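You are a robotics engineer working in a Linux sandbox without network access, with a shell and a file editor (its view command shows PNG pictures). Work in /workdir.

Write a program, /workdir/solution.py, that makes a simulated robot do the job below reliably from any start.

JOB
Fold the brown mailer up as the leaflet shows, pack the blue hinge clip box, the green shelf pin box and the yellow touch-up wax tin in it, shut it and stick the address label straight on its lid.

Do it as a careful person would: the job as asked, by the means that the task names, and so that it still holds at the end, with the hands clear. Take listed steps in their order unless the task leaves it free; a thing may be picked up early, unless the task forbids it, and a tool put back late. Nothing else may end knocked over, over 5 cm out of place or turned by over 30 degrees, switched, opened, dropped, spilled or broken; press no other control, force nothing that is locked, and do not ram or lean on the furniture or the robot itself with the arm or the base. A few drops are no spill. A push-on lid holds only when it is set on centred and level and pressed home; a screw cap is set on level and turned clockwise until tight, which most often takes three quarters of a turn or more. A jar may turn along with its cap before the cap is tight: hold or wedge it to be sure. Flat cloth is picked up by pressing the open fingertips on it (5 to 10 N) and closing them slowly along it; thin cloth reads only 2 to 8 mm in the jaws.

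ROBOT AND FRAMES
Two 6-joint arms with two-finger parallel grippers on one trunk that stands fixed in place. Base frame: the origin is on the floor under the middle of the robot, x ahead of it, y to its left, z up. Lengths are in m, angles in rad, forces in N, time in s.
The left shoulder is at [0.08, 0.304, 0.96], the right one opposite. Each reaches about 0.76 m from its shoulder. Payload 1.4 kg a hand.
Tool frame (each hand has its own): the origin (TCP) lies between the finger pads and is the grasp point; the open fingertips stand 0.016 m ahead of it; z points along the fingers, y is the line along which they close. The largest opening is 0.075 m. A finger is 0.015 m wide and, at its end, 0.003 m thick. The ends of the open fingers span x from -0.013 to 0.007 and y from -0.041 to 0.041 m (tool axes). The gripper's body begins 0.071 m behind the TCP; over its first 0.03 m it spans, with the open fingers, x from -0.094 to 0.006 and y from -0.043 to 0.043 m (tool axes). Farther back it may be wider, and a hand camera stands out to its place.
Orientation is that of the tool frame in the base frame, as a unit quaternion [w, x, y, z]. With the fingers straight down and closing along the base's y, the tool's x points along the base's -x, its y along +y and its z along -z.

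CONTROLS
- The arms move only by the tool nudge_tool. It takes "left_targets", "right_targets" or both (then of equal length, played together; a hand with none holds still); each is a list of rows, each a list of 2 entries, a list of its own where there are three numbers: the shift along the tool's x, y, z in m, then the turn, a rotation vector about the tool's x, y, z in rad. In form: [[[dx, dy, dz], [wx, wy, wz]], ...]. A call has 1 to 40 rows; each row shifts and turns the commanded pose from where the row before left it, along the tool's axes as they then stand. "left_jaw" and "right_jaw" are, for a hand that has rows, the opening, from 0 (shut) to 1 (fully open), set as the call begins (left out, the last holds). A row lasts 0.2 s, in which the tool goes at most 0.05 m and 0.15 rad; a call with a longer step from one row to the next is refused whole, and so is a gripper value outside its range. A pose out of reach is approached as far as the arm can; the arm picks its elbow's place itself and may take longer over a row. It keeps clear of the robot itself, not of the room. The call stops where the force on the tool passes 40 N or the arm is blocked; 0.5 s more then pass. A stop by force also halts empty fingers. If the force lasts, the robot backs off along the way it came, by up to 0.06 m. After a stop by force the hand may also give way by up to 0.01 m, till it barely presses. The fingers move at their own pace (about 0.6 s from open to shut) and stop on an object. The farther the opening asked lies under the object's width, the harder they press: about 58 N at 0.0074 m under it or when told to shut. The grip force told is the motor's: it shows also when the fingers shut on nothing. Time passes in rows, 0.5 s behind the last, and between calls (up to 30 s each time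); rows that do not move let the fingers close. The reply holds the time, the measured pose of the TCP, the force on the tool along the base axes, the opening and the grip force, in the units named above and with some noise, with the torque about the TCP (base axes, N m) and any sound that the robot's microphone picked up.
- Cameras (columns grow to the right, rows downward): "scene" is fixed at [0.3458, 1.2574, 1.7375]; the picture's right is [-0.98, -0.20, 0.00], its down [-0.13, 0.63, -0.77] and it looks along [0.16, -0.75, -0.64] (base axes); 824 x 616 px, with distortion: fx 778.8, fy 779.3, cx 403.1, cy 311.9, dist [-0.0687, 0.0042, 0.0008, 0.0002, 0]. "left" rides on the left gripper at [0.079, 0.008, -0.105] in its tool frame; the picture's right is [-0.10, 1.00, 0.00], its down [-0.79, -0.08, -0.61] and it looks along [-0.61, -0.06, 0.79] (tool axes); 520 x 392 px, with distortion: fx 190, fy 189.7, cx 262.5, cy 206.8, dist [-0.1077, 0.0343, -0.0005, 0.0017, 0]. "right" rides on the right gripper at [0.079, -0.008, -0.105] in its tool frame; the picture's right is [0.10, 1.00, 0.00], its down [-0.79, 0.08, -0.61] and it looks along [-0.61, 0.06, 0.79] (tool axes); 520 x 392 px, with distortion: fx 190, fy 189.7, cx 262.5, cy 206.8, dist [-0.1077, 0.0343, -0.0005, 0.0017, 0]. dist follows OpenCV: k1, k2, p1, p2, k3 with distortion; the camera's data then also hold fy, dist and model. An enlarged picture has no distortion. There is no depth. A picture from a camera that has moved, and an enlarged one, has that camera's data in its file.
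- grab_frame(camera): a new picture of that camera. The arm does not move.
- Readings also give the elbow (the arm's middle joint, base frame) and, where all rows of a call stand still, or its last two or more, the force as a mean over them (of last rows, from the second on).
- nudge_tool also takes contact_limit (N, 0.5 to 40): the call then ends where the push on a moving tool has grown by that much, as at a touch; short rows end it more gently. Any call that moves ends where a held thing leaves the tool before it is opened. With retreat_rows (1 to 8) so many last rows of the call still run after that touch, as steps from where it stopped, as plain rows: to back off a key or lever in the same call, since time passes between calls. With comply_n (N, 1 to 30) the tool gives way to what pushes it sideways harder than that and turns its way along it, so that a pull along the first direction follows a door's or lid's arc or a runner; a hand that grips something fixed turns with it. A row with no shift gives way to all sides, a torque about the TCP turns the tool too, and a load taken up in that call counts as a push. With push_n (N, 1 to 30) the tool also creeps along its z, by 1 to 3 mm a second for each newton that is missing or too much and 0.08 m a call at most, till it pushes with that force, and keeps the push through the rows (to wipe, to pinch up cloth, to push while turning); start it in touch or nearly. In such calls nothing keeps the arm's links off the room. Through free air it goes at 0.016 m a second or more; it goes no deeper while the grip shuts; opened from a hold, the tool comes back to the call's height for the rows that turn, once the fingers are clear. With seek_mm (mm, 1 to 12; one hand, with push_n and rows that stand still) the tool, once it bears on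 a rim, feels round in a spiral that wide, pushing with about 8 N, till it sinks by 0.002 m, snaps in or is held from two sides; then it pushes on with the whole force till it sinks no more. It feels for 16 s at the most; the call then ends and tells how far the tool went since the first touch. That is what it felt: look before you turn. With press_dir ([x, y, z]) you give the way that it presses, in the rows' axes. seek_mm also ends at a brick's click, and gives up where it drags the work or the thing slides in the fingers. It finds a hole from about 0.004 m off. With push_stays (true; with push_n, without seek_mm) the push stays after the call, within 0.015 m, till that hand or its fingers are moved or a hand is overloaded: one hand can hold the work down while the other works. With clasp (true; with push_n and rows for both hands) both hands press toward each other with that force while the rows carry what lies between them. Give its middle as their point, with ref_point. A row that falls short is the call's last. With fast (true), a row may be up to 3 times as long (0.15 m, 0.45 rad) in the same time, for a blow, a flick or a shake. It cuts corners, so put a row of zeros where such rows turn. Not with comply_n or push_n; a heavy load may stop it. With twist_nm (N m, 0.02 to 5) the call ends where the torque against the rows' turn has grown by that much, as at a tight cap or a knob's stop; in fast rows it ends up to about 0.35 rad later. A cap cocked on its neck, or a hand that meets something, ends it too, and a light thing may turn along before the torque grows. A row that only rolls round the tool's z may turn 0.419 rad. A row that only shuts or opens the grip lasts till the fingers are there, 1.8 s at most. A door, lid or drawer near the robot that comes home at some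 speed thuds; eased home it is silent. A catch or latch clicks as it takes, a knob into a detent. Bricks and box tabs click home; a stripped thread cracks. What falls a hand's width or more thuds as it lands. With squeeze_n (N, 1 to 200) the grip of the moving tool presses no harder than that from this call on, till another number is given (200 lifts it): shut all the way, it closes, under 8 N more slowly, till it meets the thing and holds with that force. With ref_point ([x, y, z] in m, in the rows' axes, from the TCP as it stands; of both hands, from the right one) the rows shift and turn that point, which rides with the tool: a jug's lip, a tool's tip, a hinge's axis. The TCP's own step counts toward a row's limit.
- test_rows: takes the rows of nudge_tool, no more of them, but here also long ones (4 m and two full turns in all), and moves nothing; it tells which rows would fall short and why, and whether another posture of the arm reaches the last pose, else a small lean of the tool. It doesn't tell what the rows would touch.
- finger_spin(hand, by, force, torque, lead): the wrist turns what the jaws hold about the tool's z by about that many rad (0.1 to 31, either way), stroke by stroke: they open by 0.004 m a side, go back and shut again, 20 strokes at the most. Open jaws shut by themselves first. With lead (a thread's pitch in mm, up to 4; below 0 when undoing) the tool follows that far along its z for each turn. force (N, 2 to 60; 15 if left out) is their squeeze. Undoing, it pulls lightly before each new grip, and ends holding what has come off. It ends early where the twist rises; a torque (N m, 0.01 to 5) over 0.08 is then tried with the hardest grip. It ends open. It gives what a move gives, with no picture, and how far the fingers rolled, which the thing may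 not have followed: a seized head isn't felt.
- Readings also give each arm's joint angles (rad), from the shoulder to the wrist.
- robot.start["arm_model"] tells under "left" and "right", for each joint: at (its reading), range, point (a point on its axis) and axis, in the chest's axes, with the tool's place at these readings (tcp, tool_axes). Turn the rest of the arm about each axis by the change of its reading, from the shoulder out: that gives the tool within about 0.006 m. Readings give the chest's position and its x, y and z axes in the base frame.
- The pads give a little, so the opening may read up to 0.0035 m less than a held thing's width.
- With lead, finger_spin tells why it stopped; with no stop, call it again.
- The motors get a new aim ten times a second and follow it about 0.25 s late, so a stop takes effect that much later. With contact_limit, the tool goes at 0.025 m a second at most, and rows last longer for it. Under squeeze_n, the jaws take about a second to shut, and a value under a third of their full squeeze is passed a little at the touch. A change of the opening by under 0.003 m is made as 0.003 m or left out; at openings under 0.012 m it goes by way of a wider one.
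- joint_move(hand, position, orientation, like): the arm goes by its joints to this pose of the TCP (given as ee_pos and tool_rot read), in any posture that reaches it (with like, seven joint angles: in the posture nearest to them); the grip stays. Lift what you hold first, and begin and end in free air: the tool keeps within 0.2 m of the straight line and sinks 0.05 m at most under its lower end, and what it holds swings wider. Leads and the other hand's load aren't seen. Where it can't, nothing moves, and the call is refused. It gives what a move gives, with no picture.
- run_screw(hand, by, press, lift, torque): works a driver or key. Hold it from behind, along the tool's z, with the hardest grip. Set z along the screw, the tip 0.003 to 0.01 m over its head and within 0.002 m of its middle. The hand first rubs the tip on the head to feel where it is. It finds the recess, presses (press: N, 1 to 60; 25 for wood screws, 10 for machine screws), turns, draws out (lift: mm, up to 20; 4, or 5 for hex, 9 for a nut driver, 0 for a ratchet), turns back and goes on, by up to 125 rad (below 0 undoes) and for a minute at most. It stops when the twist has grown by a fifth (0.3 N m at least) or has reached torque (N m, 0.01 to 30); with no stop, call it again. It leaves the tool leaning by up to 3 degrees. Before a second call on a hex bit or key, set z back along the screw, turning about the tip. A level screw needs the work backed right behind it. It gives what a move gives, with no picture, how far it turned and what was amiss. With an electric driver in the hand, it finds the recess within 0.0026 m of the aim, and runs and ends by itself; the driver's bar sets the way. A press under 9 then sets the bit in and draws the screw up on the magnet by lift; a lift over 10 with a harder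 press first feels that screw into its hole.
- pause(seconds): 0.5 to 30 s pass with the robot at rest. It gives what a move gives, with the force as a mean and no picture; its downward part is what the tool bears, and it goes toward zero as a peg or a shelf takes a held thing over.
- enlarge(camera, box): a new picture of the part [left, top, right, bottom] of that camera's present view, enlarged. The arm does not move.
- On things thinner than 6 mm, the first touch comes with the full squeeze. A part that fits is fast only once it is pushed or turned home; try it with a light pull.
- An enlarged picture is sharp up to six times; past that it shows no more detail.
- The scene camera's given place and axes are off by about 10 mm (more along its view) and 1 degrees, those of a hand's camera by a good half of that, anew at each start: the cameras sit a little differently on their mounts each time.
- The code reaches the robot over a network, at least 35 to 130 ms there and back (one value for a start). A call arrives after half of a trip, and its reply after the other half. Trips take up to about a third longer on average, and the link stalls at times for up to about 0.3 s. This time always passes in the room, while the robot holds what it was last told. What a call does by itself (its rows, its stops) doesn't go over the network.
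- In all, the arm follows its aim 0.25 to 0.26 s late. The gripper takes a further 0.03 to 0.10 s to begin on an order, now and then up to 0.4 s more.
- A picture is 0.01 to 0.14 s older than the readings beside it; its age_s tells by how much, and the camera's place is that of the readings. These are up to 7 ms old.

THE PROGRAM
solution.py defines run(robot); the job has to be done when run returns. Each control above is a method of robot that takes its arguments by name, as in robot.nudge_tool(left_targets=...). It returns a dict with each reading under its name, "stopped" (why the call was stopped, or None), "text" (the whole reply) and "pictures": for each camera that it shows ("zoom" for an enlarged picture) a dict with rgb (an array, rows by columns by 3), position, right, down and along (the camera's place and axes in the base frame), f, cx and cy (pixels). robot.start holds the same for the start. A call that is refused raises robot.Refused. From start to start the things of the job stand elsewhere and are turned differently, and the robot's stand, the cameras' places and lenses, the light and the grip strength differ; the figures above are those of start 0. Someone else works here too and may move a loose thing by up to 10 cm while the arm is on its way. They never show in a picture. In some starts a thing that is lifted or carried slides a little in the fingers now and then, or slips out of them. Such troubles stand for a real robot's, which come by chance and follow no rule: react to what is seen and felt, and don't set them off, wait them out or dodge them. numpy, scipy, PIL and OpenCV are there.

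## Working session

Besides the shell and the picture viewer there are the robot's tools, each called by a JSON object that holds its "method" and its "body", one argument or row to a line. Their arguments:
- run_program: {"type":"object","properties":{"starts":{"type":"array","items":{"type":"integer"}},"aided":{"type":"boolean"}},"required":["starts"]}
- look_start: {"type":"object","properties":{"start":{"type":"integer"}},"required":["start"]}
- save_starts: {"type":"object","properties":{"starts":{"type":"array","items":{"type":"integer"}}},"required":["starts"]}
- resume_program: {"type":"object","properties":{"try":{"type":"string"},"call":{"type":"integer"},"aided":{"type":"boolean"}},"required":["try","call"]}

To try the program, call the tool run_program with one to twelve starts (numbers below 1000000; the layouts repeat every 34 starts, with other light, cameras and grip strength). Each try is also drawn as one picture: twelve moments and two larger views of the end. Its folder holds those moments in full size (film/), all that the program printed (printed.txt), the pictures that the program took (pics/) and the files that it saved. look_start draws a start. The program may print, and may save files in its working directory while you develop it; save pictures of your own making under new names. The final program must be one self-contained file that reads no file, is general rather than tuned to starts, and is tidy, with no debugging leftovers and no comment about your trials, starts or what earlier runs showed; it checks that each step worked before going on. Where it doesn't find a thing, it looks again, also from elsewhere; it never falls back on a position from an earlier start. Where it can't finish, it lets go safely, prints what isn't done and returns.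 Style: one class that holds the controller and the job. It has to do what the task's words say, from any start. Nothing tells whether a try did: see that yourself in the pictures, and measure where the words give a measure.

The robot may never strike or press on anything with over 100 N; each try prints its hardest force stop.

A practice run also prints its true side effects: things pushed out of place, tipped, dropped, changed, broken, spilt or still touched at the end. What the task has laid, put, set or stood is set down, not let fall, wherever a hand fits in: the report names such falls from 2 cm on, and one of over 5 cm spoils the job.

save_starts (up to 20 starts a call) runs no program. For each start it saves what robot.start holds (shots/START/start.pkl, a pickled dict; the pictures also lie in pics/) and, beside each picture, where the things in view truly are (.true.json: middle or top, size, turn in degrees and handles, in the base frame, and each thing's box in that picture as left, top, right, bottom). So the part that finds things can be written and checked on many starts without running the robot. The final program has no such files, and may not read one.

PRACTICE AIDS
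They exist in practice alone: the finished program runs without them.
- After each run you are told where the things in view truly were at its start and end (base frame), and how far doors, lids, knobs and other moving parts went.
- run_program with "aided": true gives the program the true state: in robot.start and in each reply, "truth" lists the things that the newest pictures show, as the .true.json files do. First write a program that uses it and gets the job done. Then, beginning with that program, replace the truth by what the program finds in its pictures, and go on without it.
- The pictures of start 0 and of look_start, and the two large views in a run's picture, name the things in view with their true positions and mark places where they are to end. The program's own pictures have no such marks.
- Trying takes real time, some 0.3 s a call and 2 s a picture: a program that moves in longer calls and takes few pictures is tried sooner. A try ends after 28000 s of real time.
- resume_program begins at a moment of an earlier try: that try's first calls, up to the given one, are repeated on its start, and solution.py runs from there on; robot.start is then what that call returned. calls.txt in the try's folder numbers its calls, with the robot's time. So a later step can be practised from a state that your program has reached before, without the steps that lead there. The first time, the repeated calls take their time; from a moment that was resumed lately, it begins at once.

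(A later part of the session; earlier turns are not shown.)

```bash
cd /workdir && cat src/g_pack.py src/h_label.py src/z_dev.py
```

```text
    # ------------------------------------------------------------ handling the items

    def leeway(self, hand, M):
        """How far the joints stay off their limits at this pose, and the arm off the robot's body, in rad or dm."""
        model = self.arms[hand].model
        q, error = solve_joints(model, M, model.at)
        places = forward(model, q)[2]
        balls = ((places[3], 0.108), (places[4], 0.114), (apply(M, [0.087, 0, -0.118]), 0.07), (apply(M, [-0.09, 0, -0.08]), 0.11))
        return -1 if error > 0.001 else min(
            *(q - model.limits[:, 0] - 0.08), *(model.limits[:, 1] - 0.08 - q), q[2] - STRAIGHTEST,
            *(10 * (np.linalg.norm(np.maximum(p[::2] - BODY_CORNER, 0)) - radius) for p, radius in balls))

    def reachable(self, hand, M):
        return self.leeway(hand, M) > 0

    def bearing(self, hand, M):
        x, y, _ = M[:3, 3] - self.arms[hand].model.points[0]
        return np.degrees(np.arctan2(y, x))

    def overlook(self, hand, x, y, height=0.24):
        """Takes a picture of the bench round this place from well above it."""
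        heading = self.bearing(hand, pose(p=[x, y, 0]))
        self.go({hand: [self.within_reach(hand, tip_at([x, y, BENCH + height], axes(-UP, turn_z(heading) @ [-1, 0, 0])))]},
                jaws={hand: 1}, still=2)
        return self.look(hand)

    def sight_item(self, item, views, near=None):
        """Takes up the item's place from the view that shows it best. Tells whether one does."""
        best = max((locate_item(view, item, near) for view in views), key=lambda f: (f.score - 0.4) * min(f.pixels, 50))
        if best.score > 0.42:
            self.places[item.name] = best.pose
        return best.score > 0.42

    def search_item(self, item):
        for x, y in ITEM_LOOKOUTS:
            if self.sight_item(item, [self.overlook('left', x, y)]):
                return
        raise Unfinished(f'the {item.name} is not to be seen')

    def item_grip(self, place, tilt, up=0.0):
        """The hand's pose to hold an item that lies at this place, with the fingers leant along its length."""
        return place @ tip_at([0.007 * cos_sin(tilt)[1], 0, 0.0065 + up], axes(lean(0, tilt), [-1, 0, 0]))

    def can_grip(self, item, place, tilt):
        """Whether the left hand gets to the item at this place without meeting the others, the leaflet or the standing box."""
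        blocks = [(self.places[other.name], np.array(other.size) * [0.5, 0.5, 1])
                  for other in ITEMS if other is not item and other.name in self.places]
        blocks.append((self.leaflet @ pose(axes(LEAFLET_SLOPE, [1, 0, 0]), [0, -LEAFLET[1] / 2, 0]), (LEAFLET[0] / 2, 0, 0.3)))
        if self.angles['back wall'] > 45:
            blocks += [(self.box, (0.1, 0.06, 0.062)), (self.box @ pose(p=[0, 0.06, 0]), (0.14, 0.012, 0.225))]
        M = self.item_grip(place, tilt)
        return all(np.linalg.norm(np.maximum(np.abs(apply(inverse(frame) @ M, middle)) - half, 0)) > radius
                   for frame, half in blocks for *middle, radius in HAND_BALLS) and all(
            self.reachable('left', self.item_grip(place, tilt, up)) for up in (0, 0.05))

    def grip_choices(self, item, tilts, place=None):
        """The item's place, turned the way that the fingers are to lean, and their tilt, for each grip in reach."""
        place = self.places[item.name] if place is None else place
        bearing = self.bearing('left', place)
        turn = wrap(heading_of(place) - bearing, 180)
        turns = (0, 30, -30, 70, -70) if item.round else (turn, wrap(turn + 180))
        choices = [(on_bench(*place[:2, 3], bearing + turn), tilt) for tilt in tilts for turn in turns]
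        return [choice for choice in choices if self.can_grip(item, *choice)]

    def pick_up(self, item, tilts):
        """Comes down on the item, looking again on the way, and lifts it. Tells the tilt, or None if it is not held."""
        hand, heights = 'left', [0.09, 0.035]
        for _ in range(6):
            choices = self.grip_choices(item, tilts)
            if not choices:
                return None
            place, tilt = choices[0]
            if not heights:
                break
            if gap(self.arms[hand].aim, self.item_grip(place, tilt, 0.09))[0] > 0.07:
                self.rise(hand, 0.11)
            self.go({hand: [self.within_reach(hand, self.item_grip(place, tilt, heights.pop(0)))]}, jaws={hand: 1}, still=2)
            self.refind(item)
            if np.linalg.norm(self.places[item.name][:3, 3] - place[:3, 3]) > 0.025:
                heights = [0.09, 0.035]
        if self.descend(hand, [self.item_grip(place, tilt, up) for up in (0.022, 0.001)]) is None:
            return None
        self.log('around', hand)
        self.go({}, jaws={hand: 0}, still=7, squeeze_n=12)
        self.carrying = self.holds(item)
        self.log(f'width {self.reading["left_gripper_width"]}', hand)
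        if not self.carrying:
            self.go({}, jaws={hand: 1}, still=3, squeeze_n=200)
        self.go({hand: [self.item_grip(place, tilt, 0.03)]}, speed=0.08)
        return tilt if self.holds(item) else None

    def holds(self, item):
        return -0.006 < self.reading['left_gripper_width'] - item.size[1] < 0.003

    def height(self, hand):
        return apply(self.arms[hand].aim, TIP)[2] - BENCH

    def rise(self, hand, height):
        """Takes the fingertips straight up to this height, if they are lower."""
        lack = height - self.height(hand)
        if lack > 0.005:
            self.go({hand: [self.shifted(hand, self.arms[hand].aim, z=lack)]})

    def release(self, item, room):
        self.carrying = False
        self.go({}, jaws={'left': (item.size[1] + room) / OPENING}, still=3, squeeze_n=200)

    def free_spots(self, item, tilt):
        """The places on the bench that fingers at this tilt reach, the nearest ones that are in nobody's way first."""
        spots = PLAN[cv2.erode(np.uint8(self.wood), cv2.getStructuringElement(cv2.MORPH_ELLIPSE, (11, 11))) > 0]
        far = np.linalg.norm((spots - self.arms['left'].model.points[0])[:, :2], axis=1)
        spots = spots[(spots[:, 0] > self.plan.route[0][0, 3] - 0.06) & (spots[:, 0] < 0.62) & (spots[:, 1] > 0.15)
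                      & (far < 0.53 + 0.25 * cos_sin(tilt)[1])]
        room = np.minimum(room_left(spots, self.plan) - item.radius, self.apart(item, spots))
        way = np.linalg.norm(spots - self.places[item.name][:3, 3], axis=1)
        return spots[np.argsort(way + 20 * np.maximum(0.018 - room, 0))][:300]

    def apart(self, item, spots):
        """How much room the item would leave to the other ones at each of these spots."""
        return np.min([np.linalg.norm(spots - self.places[other.name][:3, 3], axis=1) - item.radius - other.radius
                       for other in ITEMS if other is not item], 0)

    def free_place(self, item, tilt):
        """Where to put the item that is held at this tilt, so that it can be gripped for packing."""
        for spot in self.free_spots(item, min(tilt, item.tilts[0])):
            for turn in (0, 25, -25):
                place = on_bench(*spot[:2], self.bearing('left', pose(p=spot)) + turn)
                if self.can_grip(item, place, tilt) and self.can_grip(item, place, item.tilts[0]):
                    return place
        return self.places[item.name]

    def draw(self, item, press=6):
        """Presses the fingertips on an item that can't be gripped where it lies, and drags it to where it can."""
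        hand, start = 'left', self.places[item.name]
        bearing, near = self.bearing(hand, start), min(self.apart(item, start[None, :3, 3])[0], 0) - 0.001
        goals = (spot for spot in self.free_spots(item, -10) if self.grip_choices(item, ASIDE_TILTS, pose(start[:3, :3], spot))
                 and self.apart(item, np.linspace(start[:3, 3], spot, 12)).min() > near)
        for goal in goals:
            for tilt, roll in ((20, 0), (35, 0), (0, 75), (0, -75)):
                R = axes(lean(bearing, tilt), turn_z(bearing + roll) @ [-1, 0, 0])
                first, last = (tip_at(p + UP * item.size[2], R) for p in (start[:3, 3], goal))
                if self.reachable(hand, first) and self.reachable(hand, last):
                    force = press * (0.4 * unit(goal - start[:3, 3] + 1e-6) - UP)
                    self.rise(hand, 0.11)
                    self.go({hand: [self.shifted(hand, first, z=z) for z in (0.08, 0.015)]}, jaws={hand: 0})
                    self.go({hand: [first, (first, -press * UP), (first, force), (last, force), last]}, speed=0.06, still=1)
                    self.places[item.name] = pose(start[:3, :3], goal)
                    return
        raise Unfinished(f'the {item.name} is out of reach')

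    def set_aside(self, item):
        """One try to move the item to a free place."""
        if not self.grip_choices(item, ASIDE_TILTS):
            self.draw(item)
        elif (tilt := self.pick_up(item, ASIDE_TILTS)) is not None:
            self.put_down(item, self.free_place(item, tilt), tilt)
        self.rise('left', 0.09)
        self.refind(item)

    def put_down(self, item, place, tilt):
        self.go({'left': [self.item_grip(place, tilt, max(0.03, self.height('left') - 0.007))]}, speed=0.15)
        if self.holds(item):
            self.go({'left': [(self.item_grip(place, tilt), -2 * UP)]}, speed=0.06, still=1)
            self.places[item.name] = place
        self.release(item, OPENING)

    def refind(self, item):
        if not self.sight_item(item, [self.look('left')], self.places[item.name][:3, 3]):
            self.search_item(item)
        self.ilog(item)

    def look_in(self):
        hand = 'left'
        self.go({hand: [self.spot(hand, -0.015, -0.03, 0.15, 0, 0, 88)]}, jaws={hand: 0}, still=2)
        return self.look(hand)

    def descend(self, hand, aims):
        """Goes from aim to aim, making up at each for what the soft joints leave. None if something is in the way."""
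        trim = np.zeros(3)
        for aim in aims:
            for _ in range(3):
                moved = self.go({hand: [pose(p=trim) @ aim]}, speed=0.06, still=1)
                off = apply(aim, TIP) - apply(self.true_pose(hand), TIP)
                print('     off', fm(self.box[:3,:3].T@off*1e3), 'trim', fm(self.box[:3,:3].T@trim*1e3))
                if not moved or off[2] < -0.007 or off[2] + trim[2] < -0.009:
                    return None
                if np.linalg.norm(off) < 0.002:
                    break
                trim = np.clip(trim + 0.7 * off, -0.012, 0.012)
        return trim

    def put_in(self, item, tilt):
        """Lowers the item that is held into the first of its berths that is free, and lets go."""
        def at(x, y, z):
            return self.item_grip(self.box @ pose(turn_z(90), [x, y, CARD]), tilt, z)
        hand, (x, y, *_) = 'left', item.berths[0]
        if not self.go({hand: [at(-0.23, -0.025, 0.035), at(-0.19, -0.025, 0.085)]}, speed=0.15, still=1):
            return
        self.watch()
        self.go({hand: [at(x, y - 0.02, 0.085), at(x, y - 0.004, 0.074)]}, speed=0.12, still=1)
        self.track(cameras=[hand])
        for x, y, floor, *end in item.berths:
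            if not self.holds(item):
                return
            trim = self.descend(hand, [at(x, y, z) for z in (0.068, 0.048, 0.027) if z > floor + 0.02]
                                + [at(x, y, floor + 0.005)])
            self.log('down', hand)
            if trim is not None:
                break
            self.rise(hand, 0.08)
        else:
            return self.rise(hand, 0.1)
        path = [at(*end, floor)]
        self.go({hand: [pose(p=trim) @ M for M in (at(*end, floor + 0.004), path[0])]}, speed=0.03, still=2)
        self.log('set', hand)
        self.release(item, 0.005)
        if item.shove:
            finger = TIP + [0, item.size[1] / 2 + 0.0025, 0]
            rolled = tip_at(apply(path[0], finger), rexp(self.box[:3, 1] * -0.3) @ path[0][:3, :3], finger)
            path += [self.shifted(hand, rolled, 0, 0, 0.002), self.shifted(hand, rolled, -item.shove - 0.0025, 0, 0.002),
                     self.shifted(hand, rolled, 0.005 - item.shove, 0, 0.004)]
        path += [self.shifted(hand, path[-1], 0, -0.004, 0.03), self.shifted(hand, path[-1], 0, -0.012, 0.085)]
        self.go({hand: [pose(p=trim) @ M for M in path[1:]]}, speed=0.05)

    # ------------------------------------------------------------ labelling

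    def label_grip(self):
        """The plainest way to take the label that leaves the arm some leeway."""
        def leeway(grip):
            return min(0.1, *(self.leeway('right', self.label @ tip_at([0, y, z], label_attitude(*grip)))
                              for y, z in ((-0.07, 0.09), (-0.055, 0), (-0.026, 0.004), (-0.01, 0.07))))
        return max(LABEL_GRIPS, key=leeway)

    def labelling_place(self, grip):
        """Where the shut box is to lie so that the hand can lay the label on it with this grip."""
        def leeway(box):
            return min(0.12, *(self.leeway('right', box @ laying(grip, *u)) for u in ((LABEL_DROOP, 0.068, 0.06), (8,), (8, 0.105, 0.03))))
        return max((on_bench(*self.plan.rest[:2, 3], heading) for heading in (-88, -79, -70, -62)), key=leeway)

    def take_label(self, grip):
        """Pinches the label's free end and peels it off. Tells how far right of its middle it is held, or None."""
        hand = 'right'

        def at(y, z):
            return self.label @ tip_at([0, y, z], label_attitude(*grip))
        self.overlook(hand, *self.label[:2, 3], 0.22)
        self.go({hand: [at(-0.07, 0.09)]}, jaws={hand: 0.35}, still=2)
        found = fit_label(self.look(hand), self.label, True)
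        self.log(f'label {found.score:.2f} {fm(apply(inverse(self.label), found.pose[:3, 3]) * 1e3)} {heading_of(inverse(self.label) @ found.pose):.0f}')
        if found.score < 0.2 or np.greater(gap(found.pose, self.label), (0.02, 0.2)).any():
            return None
        self.label = found.pose
        self.lab2()
        self.go({hand: [at(-0.058, 0.03), at(-0.055, 0)]}, speed=0.1, still=1)
        self.settle([hand], 3)
        self.go({hand: [(at(-0.026, 0.004), self.arms[hand].force)]}, speed=0.05, still=1)
        self.log('around', hand)
        self.go({}, jaws={hand: 0}, still=6, squeeze_n=20)
        self.log(f'shut {self.reading[hand + "_gripper_width"]}', hand)
        aside = apply(inverse(self.label) @ self.true_pose(hand), TIP)[0]
        for path in (((-0.027, 0.02), (-0.015, 0.045)), ((-0.01, 0.07), (-0.03, 0.11))):
            self.follow(hand, [at(*point) for point in path], speed=0.04, still=1)
        view = self.look(hand)
        self.log(f'left {fit_label(view, self.label, True).score:.2f} {locate_label(view).score:.2f} {self.reading[hand + "_gripper_width"]}')
        if fit_label(view, self.label, True).score < 0.2 and locate_label(view).score < 0.3:
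            return aside
        self.go({}, jaws={hand: 0.35}, still=2, squeeze_n=200)
        return None

    def lay_label(self, grip, aside):
        """Sets the label's far end on the lid, lowers the rest, and lets go while the left hand holds it down."""
        def at(*place):
            return self.box @ pose(p=[aside, 0, 0]) @ laying(grip, *place)

        def finger(z, push=0, out=0.0):
            return self.spot('left', out - LABEL_X, 0.026, LID_Z + z, *LABEL_HOLD, (0, 0, -push))
        self.watch(cameras=['left'])
        self.go({'right': [at(LABEL_DROOP, 0.068, 0.06)]}, speed=0.12, still=1)
        self.watch(cameras=['left'])
        self.go({'right': [at(LABEL_DROOP, 0.068, 0.015)]}, speed=0.12, still=1)
        self.settle(['right'], 2, 2, 0.0015)
        self.lab('above')
        self.go({'right': [at(LABEL_DROOP, 0.068, -0.002)]}, speed=0.03, still=1)
        self.lab('touch')
        self.follow('right', [at(slope) for slope in np.linspace(LABEL_DROOP, 8, 5)[1:]], speed=0.03, still=1)
        self.lab('laid')
        self.go({'left': [finger(0.06, out=0.04), finger(0.015, out=0.005)]}, jaws={'left': 0})
        self.go({'left': [finger(0.002), finger(0.002, 8)]}, speed=0.04, still=2)
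        self.lab('held')
        self.go({}, jaws={'right': 0.16}, still=2, squeeze_n=200)
        self.lab('open')
        self.follow('right', [self.shifted('right', at(8), 0, -0.02, 0.002), self.shifted('right', at(8), 0, -0.04, 0.03)], speed=0.03, still=1)
        self.lab('off')
        self.go({'left': [finger(0.002), finger(0.015), finger(0.06, out=0.08)]}, speed=0.08)
        self.go({'right': [self.shifted('right', at(8), 0.05, -0.03, 0.1), self.lookout('right')]})

    def rub_label(self):
        """Presses the label on with the left hand's fingertips, row by row."""
        for opening, rows in ((0.014, (0.03, 0.01, -0.01, -0.03)), (0.044, (-0.031, -0.01, 0.01, 0.031))):
            path = [self.spot('left', -LABEL_X, y, LID_Z + z, 90, 0, 0, (0, 0, -push))
                    for y in rows for z, push in ((0.014, 0), (0, 0), (0, 9), (0, 9), (0, 0), (0.014, 0))]
            self.go({'left': path[:1]}, jaws={'left': opening / OPENING})
            self.go({'left': path}, speed=0.07)
            self.lab('dabbed')
        self.go({'left': [self.shifted('left', path[-1], z=0.05), self.lookout('left')]}, still=1)

import pickle,base64,zlib,time
np.set_printoptions(precision=4,suppress=True,linewidth=200)
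def fm(v,n=0): return '['+' '.join(f'{x:.{n}f}' for x in v)+']'
SHORT=lambda k:''.join(w[0] for w in k.split()) if ' ' in k else k
REC=[]
class Dev(MailerJob):
    def __init__(s,robot,ck=None):
        s.n=0; s.truth={}; s.warned=None; s.clicks=0; s.carrying=False; s.trouble=None; s.places={}
        if ck is None: super().__init__(robot)
        else:
            s.__dict__.update(pickle.loads(zlib.decompress(base64.b64decode(ck)))); s.robot=robot; s.angles={**dict.fromkeys(NAMES[1:],0.0),**s.angles}
            for a in s.arms.values(): a.holding=getattr(a,'holding',a.force[2]<-10)
            if 'station' not in s.__dict__: s.station=s.box; s.leaflet=on_bench(1.5,0,-90)
        s.take(robot.start)
    def take(s,r):
        for t in r.get('truth',[]): s.truth[t['name'].replace('brown mailer ','').replace('lid wing','wing')]=dict(t,n=s.n)
    def call(s,control,**a):
        try: r=super().call(control,**a)
        except s.robot.Refused as e:
            print('   REFUSED',s.n,control,str(e)[:200]); raise
        s.n+=1; s.take(r)
        REC.append(dict(n=s.n,control=control,**{h:dict(q=s.read_joints(h),qd=s.arms[h].q-s.arms[h].offset,lag=s.arms[h].lag.copy(),sent=s.arms[h].sent,F=s.arms[h].force,read=s.read_pose(h),f=s.reading[h+'_force']) for h in HANDS}))
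        if control in('nudge_tool','joint_move','pause'):
            ex=[l for l in r['text'].split('\n') if l and not l.startswith(('t:','left_','right_','stops so far','hardest press','chest','left joints','right joints'))]
            if ex: print('   !!',s.n,' | '.join(ex)[:260])
        for c,p in (r.get('pictures') or {}).items():
            cam=a.get('camera',c); cv2.imwrite(f'p{s.n:03d}_{cam}.png',p['rgb'][:,:,::-1])
            v=s.view_of(cam,p)
            pickle.dump(dict({k:x for k,x in p.items() if k!='rgb'},cam=cam,prior=v.prior,q=getattr(v,'q',None),truth=s.truth,n=s.n,box=s.box,angles=s.angles),open(f'p{s.n:03d}_{cam}.pkl','wb'))
        return r
    def command_for(s,hand,aim,force):
        M=super().command_for(hand,aim,force); arm=s.arms[hand]; e=gap(forward(arm.model,arm.q)[0],aim)
        if (e[0]>0.002 or e[1]>0.02) and s.warned!=(s.n,hand): s.warned=(s.n,hand); print('   IK',s.n+1,hand,fm(e,3),fm(arm.q,2))
        return M
    def measure(s,views,box,spans,guesses):
        ok=super().measure(views,box,spans,guesses); f=s.fit; g=list(guesses[0])
        print(f"{s.n:3d} {'recog' if g else 'track'} {f.score:.2f} n{f.count:.0f}",' '.join(f'{SHORT(n)}:{f.angles.get(n,0):.0f}' for n in dict.fromkeys([*(spans or {}),*g])),'|',s.state()); return ok
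    def shot(s,*a): pass
    def peek(s,h='left'): s.look(h); s.log('peek')
    def checkpoint(s,name):
        d={k:v for k,v in s.__dict__.items() if k not in('robot','survey','sightings','views','fit')}; d['survey']=[]; d['sightings']=[]
        d['reading']={k:v for k,v in s.reading.items() if k not in('pictures','truth')}
        pickle.dump(d,open(f'ck_{name}.pkl','wb')); print(f'== {name} call {s.n} t={s.reading["t"]:.0f}')
    def tbox(s):
        m=s.truth['brown mailer']; return on_bench(*m['centre'][:2],m['yaw'])
    def now(s,n): return s.truth[n]['now']
    def changed(s,k,v):
        if abs(v-s.__dict__.setdefault('shown',{}).get(k,0))<1.5: return False
        s.shown[k]=v; return True
    def state(s):
        if 'brown mailer' not in s.truth: return ''
        m=s.truth['brown mailer']; D=inverse(s.box)@s.tbox()
        return ' '.join(f"{SHORT(k)}={t['now']:.0f}" for k,t in sorted(s.truth.items()) if 'now' in t and s.changed(k,t['now']))+f" dbox{fm([*D[:2,3]*1e3,heading_of(D)])}"+(f" tilt{m['tilt']}" if m['tilt'] else '')
    def log(s,tag,h=None):
        o=''
        if h:
            arm=s.arms[h]; M=s.true_pose(h); tip=apply(inverse(s.box)@M,TIP); c=apply(inverse(s.box)@arm.aim,TIP)
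            F=s.felt(h)
            o=f"{h[0]} tip{fm(tip*1e3)} err{fm((tip-c)*1e3)} F{fm(s.box[:3,:3].T@F)} f{max(np.linalg.norm(s.reading[x+'_force']) for x in HANDS):.0f}"
        print(f"{s.n:3d} {tag} {o}",s.state())
    def shot0(s,p=(0,0,0.04),half=0.16):
        c=s.scene_pic; d=apply(s.box,p)-c['position']; z=d@c['along']; u=c['cx']+c['f']*(d@c['right'])/z; v=c['cy']+c['f']*(d@c['down'])/z; k=half*c['f']/z
        u=np.clip(u,k*1.33,823-k*1.33); v=np.clip(v,k,615-k)
        return s.call('enlarge',camera='scene',box=[int(b) for b in (u-k*1.33,v-k,u+k*1.33,v+k)])
import builtins,traceback
LOG=open('log.txt','w')
def print(*a,**k): builtins.print(*a,**k,file=LOG); LOG.flush()
def attempt(d,f):
    try: f()
    except Exception as e:
        print(traceback.format_exc()); builtins.print('FAIL',d.n,repr(e)[:200])
    else: builtins.print('ok',d.n)
def make(robot):
    d=Dev(robot,CK)
    if CK is None: d.scene_pic={k:v for k,v in robot.start['pictures']['scene'].items() if k!='rgb'}
    return d
def lab(d,tag):
    t=d.truth['address label']; B=inverse(d.tbox()); print(d.n,tag,'label',fm(apply(B,t['centre'])*1e3),f"yaw{wrap(t['yaw']-d.truth['brown mailer']['yaw']):.0f} tilt{t['tilt']}",fm((np.array(t['foot_top_z'])-BENCH)*1e3),*[h[0]+fm(apply(B@d.true_pose(h),TIP)*1e3) for h in HANDS],d.state())
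Dev.lab=lab

def ilog(d,item):
    t=d.truth.get(item.name); P=d.places.get(item.name)
    if t is None or P is None: return
    print(d.n,item.colour,'true',fm(np.array(t['centre'])*1e3),f"{t['yaw']:.0f} tilt{t.get('tilt',0)} err",fm((P[:2,3]-t['centre'][:2])*1e3),f"{wrap(heading_of(P)-t['yaw'],180):.0f}",'inbox',fm(apply(inverse(d.tbox()),t['centre'])*1e3),f"{wrap(t['yaw']-heading_of(d.tbox()),180):.0f}",'' if t['n']==d.n else 'OLD')
Dev.ilog=ilog

def lab2(d):
    t=d.truth['address label']; print(d.n,'label err',fm(apply(inverse(d.label),t['centre'])*1e3),f"{wrap(t['yaw']-heading_of(d.label)):.0f}")
Dev.lab2=lab2
```

```bash
cd /workdir && cat src/c_zplan.py; cat mk; cat e1.py e2.py; ls runs | tail -15
```

```text
# ---------------------------------------------------------------- room on the bench

# Patches of the box frame (X from, X to, Y from, Y to) that the card or a low hand takes up.
BLANK = ((-RIM_X, RIM_X, -0.053, 0.053), (-0.147, 0.147, -0.114, 0.112), (-0.137, 0.137, 0.112, 0.2),
         (-0.083, 0.083, 0.2, 0.26), (-0.07, 0.07, 0.26, 0.276))
OPEN_SIDES = ((-RIM_X, RIM_X, -0.065, 0.065),)
ONE_SIDE_OPEN = ((-RIM_X, 0.1, -0.065, 0.065),)
WALL_WORK = ((-0.3, 0, -0.16, 0.2), (0, 0.19, -0.12, 0.04))
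EAR_WORK = ((0, 0.31, -0.16, 0.16),)
RIGHT_WORK = EAR_WORK + ((0, 0.365, -0.18, 0.08),)
LEFT_WORK = ((-0.31, 0, -0.09, 0.05), (0, 0.16, -0.2, 0.1))
# How far back the left arm comes, reckoned on the bench along the leaflet's slope, while it raises the back wall.
BACK_WORK = ((-0.39, -0.12, 0, 0.21),)


def outline_of(M, size):
    corners = [(sx * size[0] / 2, sy * size[1] / 2) for sx in (-1, 1) for sy in (-1, 1)]
    return apply(M, np.pad(along_outline(corners, 48)[0], ((0, 0), (0, 1))))


def stages_of(route, count=12):
    return [between(a, b, u) for a, b in zip(route, route[1:]) for u in np.linspace(0, 1, count)] or route


def distances(points, boxes, patches):
    """How far each point lies outside the nearest of the patches, with the box at any of these poses."""
    local, patches = np.array([apply(inverse(box), points)[:, :2] for box in boxes]), np.array(patches)[:, None, None]
    beyond = np.maximum(patches[..., ::2] - local, local - patches[..., 1::2])
    return (np.linalg.norm(np.maximum(beyond, 0), axis=3) + np.minimum(beyond.max(3), 0)).min((0, 1))


def plan_places(start, label, leaflet):
    """Where the mailer is to lie for its back wall, front wall, right ears, right side and the rest, and its way there."""
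    feeder = np.r_[outline_of(label @ pose(p=[0, FEEDER_BEHIND, 0]), FEEDER), outline_of(label, LABEL)]
    stand, nearest = outline_of(leaflet, LEAFLET), min(start[0, 3] - 0.04, leaflet[0, 3] - 0.36)

    def first_clear(routes, *needs):
        """The first route that leaves each obstacle's points their room to the patches, or the one that lacks least."""
        def lack(route):
            stages = stages_of(route)
            return sum(weight * max(0, room - distances(points, stages, patches).min())
                       for points, patches, room, weight in needs)
        return min(routes, key=lack)

    def place(x, heading, rate, least, most, patches):
        row = [[on_bench(max(x, nearest), y, heading + rate * y)] for y in np.arange(least, most, 0.01)]
        return first_clear(row, (feeder, patches, 0.015, 1))[0]
    walls = place(0.415, -87, 70, -0.02, 0.21, BLANK + WALL_WORK)
    right = place(0.42, -90, 30, walls[1, 3], 0.28, RIGHT_WORK)
    ears = right if right[1, 3] < 0.2 else place(0.42, -90, 40, walls[1, 3], 0.28, EAR_WORK)
    rest = place(0.44, -88, 0, -0.02, 0.15, LEFT_WORK)
    others = [on_bench(max(0.395, nearest), y, max(heading, 70 * y - 87))
              for y in np.arange(-0.06, 0.145, 0.01) for heading in (-90, -78, -70, -62)]
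    back = first_clear([[M] for M in [walls] + sorted(others, key=lambda M: np.dot(gap(M, walls), (1, 0.2)))],
                       (feeder, BLANK + WALL_WORK, 0.015, 4), (stand, BLANK, 0.01, 4), (stand, BACK_WORK, 0.02, 1))[0]
    vias = [pose(p=[x, y, 0]) @ back for x in (0, max(0.34, nearest) - back[0, 3]) for y in np.arange(-0.04, 0.1, 0.01)]
    routes = [[start, back]] + [[start, pose(start[:3, :3], via[:3, 3]), via, back]
                                for via in sorted(vias, key=lambda via: gap(via, back)[0])]
    route = first_clear(routes, *((points, BLANK, min(0.012, distances(points, [start, back], BLANK).min() - 0.002), 1)
                                  for points in (feeder, stand)))
    return SimpleNamespace(route=route, back=back, walls=walls, ears=ears, right=right, rest=rest)


def room_left(points, plan):
    """How far each point lies from all that the plan takes up."""
    return np.min([distances(points, stages_of(route), patches) for route, patches in (
        (plan.route, BLANK), ([plan.back, plan.walls], WALL_WORK), ([plan.back, plan.walls, plan.right], OPEN_SIDES),
        ([plan.right, plan.rest], ONE_SIDE_OPEN), ([plan.rest], LEFT_WORK))], 0)
#!/usr/bin/env python3
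# ./mk exp.py [RUN_START CHECKPOINT]   e.g. 78_3 shut
import sys,glob,pickle,base64,zlib,py_compile
src=''.join(open(f).read() for f in sorted(glob.glob('/workdir/src/[a-x]_*.py')))+open('/workdir/src/z_dev.py').read()
ck=None
if len(sys.argv)>2:
    r,_,s=sys.argv[2].partition('_')
    d=glob.glob(f'/workdir/runs/{int(r):03d}_'+(f'start{s}' if s else '*'))[0]; f=glob.glob(f'{d}/**/ck_{sys.argv[3]}.pkl',recursive=True)[0]; b=open(f,'rb').read()
    ck=base64.b64encode(zlib.compress(b)).decode(); print('resume',d.split('/')[-1],'call',pickle.loads(b)['n'])
open('/workdir/solution.py','w').write(src+f'CK={ck!r}\n'+open(sys.argv[1]).read()); py_compile.compile('/workdir/solution.py',doraise=True)
def run(robot):
    d=make(robot); attempt(d,d.work)
def run(robot):
    d=make(robot)
    def f():
        d.fold_side('left'); d.watch(); d.checkpoint('sides')
    attempt(d,f)
081_start14
082_start17
082_start2
082_start21
082_start9
083_start0
083_start10
083_start12
083_start2
083_start20
083_start27
083_start33
083_start5
083_start7
083_start9
```

```bash
cd /workdir && awk '/== flaps/,0' runs/083_start2/log.txt | cut -c1-200 | head -90
```

```text
== flaps call 678 t=1178
681 entered r tip[31 29 139] err[6 -4 -11] F[-0 1 -5] f3 lid=3 tf=116 dbox[1 0 -1]
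682 wedged r tip[29 25 138] err[4 8 -7] F[0 -0 -3] f7 lid=6 dbox[2 0 -1]
683 moved 2.1 r tip[29 4 128] err[4 14 5] F[-1 0 -6] f8 lid=20 dbox[2 -1 0]
684 moved 4.7 r tip[29 -8 117] err[4 13 16] F[-3 3 -11] f9 lid=32 tf=114 dbox[1 0 -1]
685 moved 7.0 r tip[26 -11 99] err[1 16 19] F[-3 3 -13] f10 lid=43 tf=122 dbox[-1 1 -1]
686 moved 7.0 r tip[26 -11 99] err[1 16 19] F[-3 3 -13] f9  dbox[-1 1 -1]
687 moved 7.0 r tip[26 -11 99] err[1 16 19] F[-3 3 -13] f9  dbox[-1 1 -1]
   !! 688 stopped in row 3 (right hand): the held thing left the tool; the commanded pose is now the measured one
689 over r tip[23 -4 102] err[-2 21 23] F[-1 -2 -5] f6 lid=31 tf=131 dbox[-5 -9 -2]
690 in r tip[20 -15 97] err[-5 23 18] F[-0 -3 -4] f6 lid=27 tf=87 dbox[-8 -16 -3]
691 down r tip[20 -11 91] err[-5 33 32] F[-3 -1 -19] f22 tf=94 dbox[-8 -16 -3]
699 recog 0.78 n444 lid:17 tf:60 | lid=17 tf=59 dbox[3 -2 -1]
702 track 0.78 n460  | liw=100 dbox[-0 0 0]
707 slid l tip[-14 -55 62] err[31 4 26] F[-2 3 -10] f11 tf=90 dbox[87 -14 -7] tilt3
713 track 0.41 n483  | bw=89 tf=73 dbox[82 -3 -9]
717 track 0.73 n419  |  dbox[0 1 -0]
720 track 0.73 n445  |  dbox[1 1 -0]
725 slid l tip[-43 -52 38] err[2 6 2] F[0 -1 -1] f6 lw=94 tf=101 dbox[24 4 -1]
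731 track 0.77 n446  | tf=63 dbox[4 0 -1]
736 slid l tip[-44 -55 36] err[1 4 -0] F[0 -1 1] f5 tf=102 dbox[30 2 -1] tilt1
742 track 0.77 n435  | tf=61 dbox[3 1 -1]
747 slid l tip[-42 -51 37] err[3 8 1] F[0 -1 -1] f5 tf=102 dbox[23 5 -2]
753 track 0.76 n446  | tf=63 dbox[3 1 -0]
758 slid l tip[-43 -52 36] err[2 6 0] F[-0 -1 1] f4 tf=100 dbox[33 4 -2]
764 track 0.78 n452  | tf=60 dbox[3 -1 -1]
769 slid l tip[-43 -56 36] err[2 2 -0] F[-0 -1 2] f4 lid=18 tf=102 dbox[30 1 -1]
775 track 0.77 n437  | tf=61 dbox[4 0 -1]
780 slid l tip[-42 -53 36] err[3 5 -0] F[-0 -1 1] f5 tf=101 dbox[34 3 -2]
786 track 0.77 n440  | tf=60 dbox[4 -0 -0]
791 slid l tip[-23 -36 64] err[22 23 28] F[-0 0 -9] f10 lwt=81 lid=20 tf=79 dbox[66 14 -3]
797 track 0.44 n488  | lid=17 tf=74 dbox[65 19 -4]
801 track 0.73 n381  |  dbox[1 1 -0]
804 track 0.71 n424  |  dbox[1 0 -0]
809 slid l tip[-42 -54 37] err[3 4 1] F[-0 -1 1] f5 tf=101 dbox[27 2 -2]
815 track 0.75 n446  | tf=62 dbox[7 0 -1]
820 slid l tip[-42 -55 37] err[3 4 1] F[-0 -1 1] f5 tf=103 dbox[22 2 -2]
826 track 0.76 n435  | rwt=78 tf=63 dbox[3 -0 -0]
830 entered r tip[34 12 124] err[9 -9 -18] F[1 1 -1] f4 lid=29 tf=114 dbox[6 12 4]
831 wedged r tip[36 7 121] err[11 7 -12] F[1 -0 -1] f5 bw=91 lid=33 tf=125 dbox[8 11 3]
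832 moved 1.8 r tip[37 -7 112] err[12 3 -11] F[-0 -0 -2] f6 lid=43 tf=120 dbox[9 9 2]
833 moved 1.8 r tip[38 -15 97] err[13 6 -4] F[-1 1 -3] f4 lid=53 tf=117 dbox[9 9 3]
834 moved 1.8 r tip[36 -19 81] err[11 9 1] F[-1 1 -3] f4 lid=63 tf=119 dbox[8 9 2]
835 over r tip[31 -23 77] err[6 3 -2] F[-1 -1 -2] f7 lid=72 tf=102 dbox[5 11 2]
836 in r tip[25 -35 79] err[-0 3 -0] F[1 -2 -0] f3  dbox[5 10 2]
837 down r tip[26 -40 68] err[1 3 9] F[-1 -0 -16] f19 lid=83 tf=96 dbox[7 7 1]
844 recog 0.79 n471 lid:86 tf:88 |  dbox[-1 1 0]
== shut call 844 t=1453
844 grip (-1, 0, 50) -62   dbox[-1 1 0]
847 track 0.76 n492  |  dbox[-2 -0 0]
851 dragged l tip[-76 0 66] err[-9 -5 6] F[0 -2 -10] f14  dbox[-5 1 -3]
851 dragged r tip[76 0 71] err[-8 1 10] F[0 4 -13] f14  dbox[-5 1 -3]
855 track 0.74 n473  |  dbox[-0 -0 -1]
857 dragged l tip[-76 -0 65] err[-2 -1 5] F[5 1 -9] f14  dbox[-2 -1 -2]
857 dragged r tip[76 -0 72] err[-0 2 11] F[4 1 -14] f14  dbox[-2 -1 -2]
861 track 0.73 n488  |  dbox[-0 -1 -1]
865 label 0.44 [-4 -5 0] 0   dbox[-0 -1 -1]
865 label err [4 3 0] 0
870 around r tip[268 -130 82] err[4 0 3] F[-0 1 -0] f4  dbox[-0 -1 -1]
871 shut 0.0 r tip[267 -130 82] err[3 1 3] F[0 0 0] f3  dbox[-0 -1 -1]
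874 left 0.48 0.94 0.0   dbox[-0 -1 -1]
877 label 0.96 [476 -228 815] -59   dbox[-0 -1 -1]
877 grip (-1, 0, 50) -62   dbox[-0 -1 -1]
881 label 0.42 [-2 -5 0] -0   dbox[-0 -1 -1]
881 label err [4 3 0] 0
886 around r tip[267 -130 82] err[3 1 3] F[0 -0 -0] f4  dbox[-0 -1 -1]
887 shut 0.0003 r tip[267 -128 86] err[3 3 7] F[0 0 -1] f4  dbox[-0 -1 -1]
890 left 0.00 0.00 0.0003   dbox[-0 -1 -1]
== held call 890 t=1523
891 track 0.72 n218  |  dbox[2 2 0]
893 track 0.74 n208  |  dbox[2 2 -0]
896 above label [20 15 98] yaw0 tilt45 [70 127] l[-210 15 178] r[23 -8 122]  dbox[2 2 -0]
897 touch label [19 18 86] yaw0 tilt35 [62 109] l[-210 15 178] r[22 -9 105]  dbox[2 2 -0]
898 laid label [20 11 74] yaw0 tilt6 [63 85] l[-210 11 178] r[21 -21 82]  dbox[2 5 -0]
900 held label [20 11 74] yaw0 tilt6 [63 85] l[14 21 70] r[21 -21 82]  dbox[2 5 -0]
901 open label [20 9 70] yaw0 tilt6 [63 77] l[14 20 70] r[21 -22 79]  dbox[2 5 -0]
902 off label [21 7 67] yaw0 tilt6 [63 72] l[14 20 70] r[22 -68 101]  dbox[2 5 -0]
907 dabbed label [21 7 67] yaw-1 tilt6 [63 72] l[17 -36 72] r[204 -41 178]  dbox[2 4 -0]
910 dabbed label [21 7 67] yaw-1 tilt6 [63 72] l[15 25 74] r[204 -41 178]  dbox[2 4 -0]
914 track 0.72 n488  |  dbox[1 0 -1]
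916 end 0.22 [11 9 0] 2 label [21 7 67] yaw-1 tilt6 [63 72] l[-212 10 180] r[204 -41 178]  dbox[1 0 -1]
```

```bash
cd /workdir && awk '/== flaps/,0' runs/083_start7/log.txt | cut -c1-200 | head -90
```

```text
== flaps call 571 t=1034
574 entered r tip[33 30 141] err[8 -6 -10] F[-0 1 -4] f6 lid=7 tf=127 dbox[-5 11 0]
575 wedged r tip[33 25 133] err[8 7 -13] F[-1 0 -4] f7 lid=5 tf=118 dbox[-5 11 0]
576 moved 1.8 r tip[34 5 124] err[9 15 1] F[-1 0 -5] f6 lid=20 dbox[-5 11 0]
577 moved 4.0 r tip[33 -6 114] err[8 16 13] F[-2 2 -7] f10 lid=30 dbox[-5 12 0]
   !! 578 stopped in row 3 (right hand): the held thing left the tool; the commanded pose is now the measured one
579 moved 7.0 r tip[31 -19 79] err[6 8 -0] F[-1 -1 -9] f8 lid=43 tf=143 dbox[-7 -15 -1]
   !! 580 stopped in row 2 (right hand): the held thing left the tool; the commanded pose is now the measured one
581 over r tip[29 -16 88] err[4 10 9] F[-2 -1 -4] f7 lid=24 tf=127 dbox[-9 -21 1]
582 in r tip[26 -22 92] err[1 16 13] F[-1 -2 -4] f7 lid=18 tf=88 dbox[-9 -22 2]
583 down r tip[22 2 85] err[-3 45 26] F[-2 -2 -16] f17 lid=46 dbox[-9 -17 2] tilt25
591 recog 0.37 n336 lid:65 tf:73 | bw=89 lid=23 rwt=85 tf=59 dbox[85 19 -28]
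595 recog 0.70 n344 lid:89 tf:83 |  dbox[-10 11 0]
598 recog 0.74 n403 lid:22 tf:62 |  dbox[-11 8 1]
601 track 0.74 n398  |  dbox[-12 8 1]
606 slid r tip[59 -41 58] err[14 18 22] F[-4 -0 -9] f11 lid=28 riw=94 tf=75 dbox[10 81 -38]
612 track 0.35 n434  |  dbox[3 90 -39]
616 track 0.62 n245  |  dbox[-15 9 -1]
619 track 0.63 n417  |  dbox[-13 4 1]
624 slid l tip[-43 -44 42] err[2 15 6] F[1 -1 -3] f4 fw=87 tf=109 dbox[22 29 1]
630 track 0.73 n444  | fw=89 lid=21 tf=75 dbox[-5 13 1]
635 slid l tip[-22 -25 65] err[23 33 29] F[-0 -0 -9] f9 lid=27 tf=80 dbox[61 44 2]
641 track 0.44 n448  | lid=24 tf=75 dbox[60 47 1]
645 track 0.66 n332  |  dbox[-5 15 1]
648 track 0.66 n441  |  dbox[-9 15 1]
653 slid l tip[-44 -58 35] err[1 1 -1] F[0 0 -1] f5 lid=26 tf=87 dbox[78 64 -5]
659 track 0.41 n404  | tf=75 dbox[78 64 -5]
663 track 0.63 n328  |  dbox[-4 14 -0]
666 track 0.61 n441  |  dbox[-9 17 1]
671 slid r tip[58 -30 62] err[13 28 26] F[-4 -1 -8] f12  dbox[-2 70 -23] tilt1
677 track 0.55 n372  | lid=24 dbox[-4 27 -8]
682 slid l tip[-46 -59 34] err[-1 -1 -2] F[0 -0 -0] f4 lid=31 dbox[-3 71 -24]
688 track 0.52 n373  | lid=28 dbox[-3 30 -10]
693 slid l tip[-46 -59 35] err[-1 -0 -1] F[0 -0 0] f5 lid=25 dbox[-2 73 -24]
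699 track 0.51 n377  |  dbox[-3 30 -10]
704 slid l tip[-47 -59 35] err[-2 -0 -1] F[0 -0 0] f4  dbox[-1 74 -24]
710 track 0.58 n365  |  dbox[-7 25 -6]
715 slid l tip[-46 -60 34] err[-1 -1 -2] F[0 -0 1] f4 lid=32 dbox[-0 77 -25]
721 track 0.47 n386  | lid=28 dbox[-2 39 -15]
726 slid l tip[-46 -59 34] err[-1 -0 -2] F[-0 -0 1] f4  dbox[-0 77 -25]
732 track 0.49 n385  |  dbox[-2 37 -14]
736 entered r tip[34 9 121] err[9 -5 -17] F[-0 2 -2] f6 lid=34 tf=112 dbox[-1 39 -13]
737 wedged r tip[40 5 115] err[15 11 -12] F[1 -1 0] f5 bw=91 lid=38 tf=127 dbox[3 37 -12]
738 moved 1.8 r tip[40 -5 108] err[15 4 -14] F[1 -1 -1] f5 lid=46 tf=122 dbox[4 34 -12]
739 moved 1.8 r tip[38 -14 93] err[13 7 -8] F[-0 1 -2] f6 lid=56 tf=117 dbox[4 34 -12]
740 moved 1.8 r tip[37 -18 79] err[12 9 -1] F[-0 -0 -1] f5 lid=66 dbox[3 36 -12]
741 over r tip[30 -23 78] err[5 3 -1] F[-1 -1 -3] f6 lid=72 tf=103 dbox[2 36 -12]
742 in r tip[27 -34 78] err[2 4 -1] F[0 -2 -1] f5  dbox[2 32 -13]
743 down r tip[27 -39 66] err[2 4 6] F[-2 0 -15] f18 lid=83 tf=96 dbox[2 31 -13]
750 recog 0.76 n451 lid:86 tf:84 | lw=89 dbox[-11 10 1]
== shut call 750 t=1356
750 grip (-1, 0, 50) -62   dbox[-11 10 1]
753 track 0.74 n478  |  dbox[-13 6 1]
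757 dragged l tip[-77 0 68] err[-18 -17 7] F[3 2 -10] f13 rw=93 dbox[-7 7 -6]
757 dragged r tip[77 -0 67] err[-13 4 6] F[1 2 -11] f13  dbox[-7 7 -6]
761 track 0.75 n496  |  dbox[-1 12 -0]
765 dragged l tip[-79 0 67] err[-7 1 7] F[7 1 -12] f16  dbox[-4 8 -2]
765 dragged r tip[79 0 67] err[2 2 7] F[3 3 -11] f16  dbox[-4 8 -2]
769 track 0.74 n523  | lid=84 dbox[-0 12 -0]
773 label 0.44 [-9 -9 0] 0  bw=90 tf=94 dbox[-0 12 -0]
773 label err [12 22 0] 0
778 around r tip[237 -203 83] err[3 3 4] F[-0 0 0] f4  dbox[-0 12 -0]
779 shut 0.0 r tip[237 -201 87] err[3 4 8] F[-1 3 -4] f6  dbox[-0 12 -0]
782 left 0.00 0.05 0.0   dbox[-0 12 -0]
== held call 782 t=1406
783 track 0.75 n237  |  dbox[4 14 0]
785 track 0.78 n243  |  dbox[5 14 0]
788 above label [17 23 99] yaw0 tilt44 [71 126] l[-205 5 179] r[19 -21 124]  dbox[5 14 0]
789 touch label [18 25 84] yaw0 tilt35 [61 108] l[-206 5 179] r[19 -22 106]  dbox[5 14 0]
790 laid label [19 18 72] yaw0 tilt6 [62 83] l[-205 1 179] r[20 -35 82]  dbox[5 18 0]
792 held label [19 18 72] yaw0 tilt6 [62 83] l[13 10 71] r[20 -35 82]  dbox[5 18 0]
   !! 793 right hand out of reach, approached as far as the arm can: row 1 (row 1: the arm can't take that pose from this posture; short by 0.0 m and 0.052 rad)
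793 open label [19 16 71] yaw0 tilt6 [62 79] l[13 9 71] r[22 -34 84]  dbox[5 18 0]
794 off label [20 15 66] yaw0 tilt6 [62 71] l[13 9 71] r[17 -96 78] bw=91 lid=83 tf=96 dbox[5 18 0]
799 dabbed label [20 15 66] yaw0 tilt6 [62 71] l[14 -43 79] r[199 -65 151]  dbox[5 14 0]
802 dabbed label [19 14 66] yaw0 tilt6 [62 71] l[14 15 78] r[199 -66 151]  dbox[5 16 0]
807 track 0.72 n492  |  dbox[2 14 -1]
809 end 0.16 [-9 19 0] -6 label [19 14 66] yaw0 tilt6 [62 71] l[-213 -8 182] r[203 -48 180]  dbox[2 14 -1]
Traceback (most recent call last):
  File "solution.py", line 2266, in attempt
    try: f()
         ~^^
  File "solution.py", line 2196, in work
    self.label_box()
    ~~~~~~~~~~~~~~^^
  File "solution.py", line 2179, in label_box
    raise Unfinished('the label does not lie straight on the lid')
<run_path>.Unfinished: the label does not lie straight on the lid
```

```bash
cd /workdir && awk '/== sides/,/== flaps/' runs/083_start2/log.txt | grep -v "off \[" | cut -c1-170; ls runs/083_start2 | head -30
```

```text
== sides call 496 t=867
499 blue true [436 545 749] 33 tilt0 err [-4 4] 1 inbox [-495 12 9] -59 
501 blue true [436 545 749] 33 tilt0 err [-6 3] 0 inbox [-495 12 9] -59 
503 blue true [436 545 749] 33 tilt0 err [-5 3] -0 inbox [-495 12 9] -59 
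507 around l tip[-499 13 9] err[2 -1 -0] F[0 -0 0] f5  dbox[0 -1 -0]
508 width 0.0515 l tip[-499 12 8] err[2 -2 -2] F[0 -0 1] f5  dbox[0 -1 -0]
512 track 0.74 n574  |  dbox[1 1 -0]
514 track 0.69 n283  |  dbox[2 1 -1]
519 down l tip[27 7 15] err[-3 -3 -2] F[0 0 1] f4  dbox[2 1 -1]
520 set l tip[31 12 11] err[-3 -2 -2] F[-0 -0 1] f4  dbox[2 1 -1]
524 track 0.63 n281  |  dbox[0 -1 0]
524 inside 0.95   dbox[0 -1 0]
524 blue true [450 12 752] 1 tilt0 err [-19 536] 32 inbox [37 7 12] 89 
527 green true [382 615 748] 135 tilt0 err [-5 3] -90 inbox [-568 -40 8] 43 
529 green true [382 615 748] 135 tilt0 err [-6 1] -90 inbox [-568 -40 8] 43 
531 green true [382 615 748] 135 tilt0 err [-4 1] 89 inbox [-568 -40 8] 43 
537 around l tip[-574 -38 10] err[1 1 -1] F[1 -1 2] f2  dbox[0 -1 0]
538 width 0.0629 l tip[-573 -37 10] err[1 2 -1] F[1 -1 2] f3  dbox[0 -1 0]
542 track 0.75 n512  |  dbox[2 2 -0]
544 track 0.65 n217  |  dbox[5 4 -1]
553 down l tip[-25 24 16] err[-2 -1 -3] F[-0 -1 2] f2  dbox[5 4 -1]
554 set l tip[-23 41 12] err[-1 -1 -2] F[0 -0 1] f3  dbox[6 4 -1]
558 track 0.63 n294  |  dbox[1 0 0]
558 inside 0.95   dbox[1 0 0]
558 green true [467 75 751] 92 tilt0 err [-89 541] -48 inbox [-26 26 11] 0 
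561 yellow true [496 467 748] -164 tilt0 err [-2 3] -19 inbox [-417 69 8] -76 
563 yellow true [496 467 748] -164 tilt0 err [-4 3] -12 inbox [-417 69 8] -76 
565 yellow true [496 467 748] -164 tilt0 err [-4 3] -37 inbox [-417 69 8] -76 
569 around l tip[-420 68 7] err[2 -1 -3] F[-0 -0 0] f3  dbox[1 0 0]
570 width 0.0467 l tip[-420 67 7] err[2 -2 -3] F[-0 0 0] f2  dbox[1 0 0]
574 track 0.73 n577  |  dbox[1 2 -0]
576 track 0.71 n285  |  dbox[3 3 -1]
586 down l tip[-28 -19 13] err[-0 -3 -4] F[-0 0 1] f2  dbox[3 3 -1]
587 set l tip[-27 -13 10] err[-0 -4 -4] F[-0 0 1] f2  dbox[3 3 -1]
591 track 0.64 n263  |  dbox[-0 -0 -0]
591 inside 0.63   dbox[-0 -0 -0]
591 yellow true [423 76 751] 177 tilt0 err [69 394] -18 inbox [-29 -18 11] 85 
== packed call 591 t=994
594 track 0.72 n501 lw:-18 rw:-7 lid:-0 |  dbox[1 -1 -0]
   IK 599 left [0.003 0.074] [-0.07 0.79 1.07 1.43 0.66 -2.06]
601 pinched l tip[-111 63 117] err[-1 -2 -3] F[0 0 -0] f15 lw=-18 dbox[2 -0 -0]
602 turned l tip[-86 28 117] err[0 -6 -4] F[-0 0 1] f14 lw=91 dbox[2 -0 -0]
607 settled l tip[-40 50 123] err[2 2 1] F[1 -1 2] f14 lw=159 lid=-6 dbox[2 -0 -1]
608 dwelt l tip[-40 51 123] err[2 2 1] F[1 -1 2] f14  dbox[2 -0 -1]
612 track 0.73 n177 lw:92 lid:-2 | lw=94 lid=-2 dbox[1 1 -0]
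618 track 0.76 n478  |  dbox[1 -1 -1]
625 pinched r tip[111 59 118] err[0 -4 -2] F[0 0 1] f16 lw=89 rw=-7 dbox[2 -1 -1]
626 turned r tip[88 30 117] err[2 -6 -4] F[0 -1 2] f16 lid=0 rw=91 dbox[2 -1 -1]
631 settled r tip[40 52 125] err[-2 3 3] F[-0 -0 1] f15 lid=-6 rw=161 dbox[2 0 0]
632 dwelt r tip[40 51 125] err[-2 3 3] F[-0 -0 1] f15  dbox[2 0 0]
636 track 0.77 n209 rw:96 lid:-2 | lid=-1 rw=96 dbox[0 -0 -0]
642 track 0.77 n487  | lwt=79 dbox[1 -1 0]
== wings call 642 t=1094
650 pinched r tip[23 57 202] err[-2 -6 0] F[-1 1 -1] f14 tf=10 dbox[1 1 -1]
651 turned r tip[26 27 178] err[1 2 0] F[0 0 1] f16 lid=0 tf=75 dbox[1 1 -1]
653 leant r tip[27 -1 177] err[2 3 1] F[0 -1 0] f16 lid=11 tf=62 dbox[1 1 -1] tilt1
654 opened r tip[26 -6 172] err[1 2 6] F[0 -0 -2] f15 tf=58 dbox[1 1 -1]
655 push 90 r tip[27 -13 148] err[2 -1 -1] F[0 1 -5] f14 lid=12 tf=96 dbox[1 1 -1]
659 track 0.75 n235 tf:40 lid:5 | bw=91 lid=0 tf=56 dbox[-1 0 -1]
663 pinched r tip[25 28 194] err[0 2 2] F[-0 -0 -1] f15 tf=46 dbox[-1 0 -1]
664 turned r tip[25 27 179] err[0 2 2] F[-0 1 0] f14 lid=-3 tf=79 dbox[-1 0 -1]
666 leant r tip[25 -1 180] err[-0 3 3] F[1 -2 0] f15 lid=7 tf=65 dbox[-1 0 -1] tilt1
667 opened r tip[23 -7 170] err[-2 0 4] F[0 0 -2] f15 lid=5 tf=71 dbox[-1 0 -1]
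668 push 90 r tip[26 -18 139] err[1 -6 -10] F[0 2 -5] f15 lid=11 tf=107 dbox[-1 0 -1]
672 track 0.75 n234 tf:61 lid:6 | lid=1 tf=63 dbox[-2 0 -1]
678 track 0.76 n465 lid:5 |  dbox[1 0 -1]
== flaps call 678 t=1178
calls.txt
ck_dragged.pkl
ck_ears.pkl
ck_flaps.pkl
ck_held.pkl
ck_packed.pkl
ck_room.pkl
ck_rside.pkl
ck_shut.pkl
ck_sides.pkl
ck_walls.pkl
ck_wings.pkl
film
film.png
log.txt
p004_left.pkl
p004_left.png
p005_right.pkl
p005_right.png
p007_left.pkl
p007_left.png
p008_right.pkl
p008_right.png
p010_left.pkl
p010_left.png
p011_right.pkl
p011_right.png
p013_left.pkl
p013_left.png
p014_right.pkl
```

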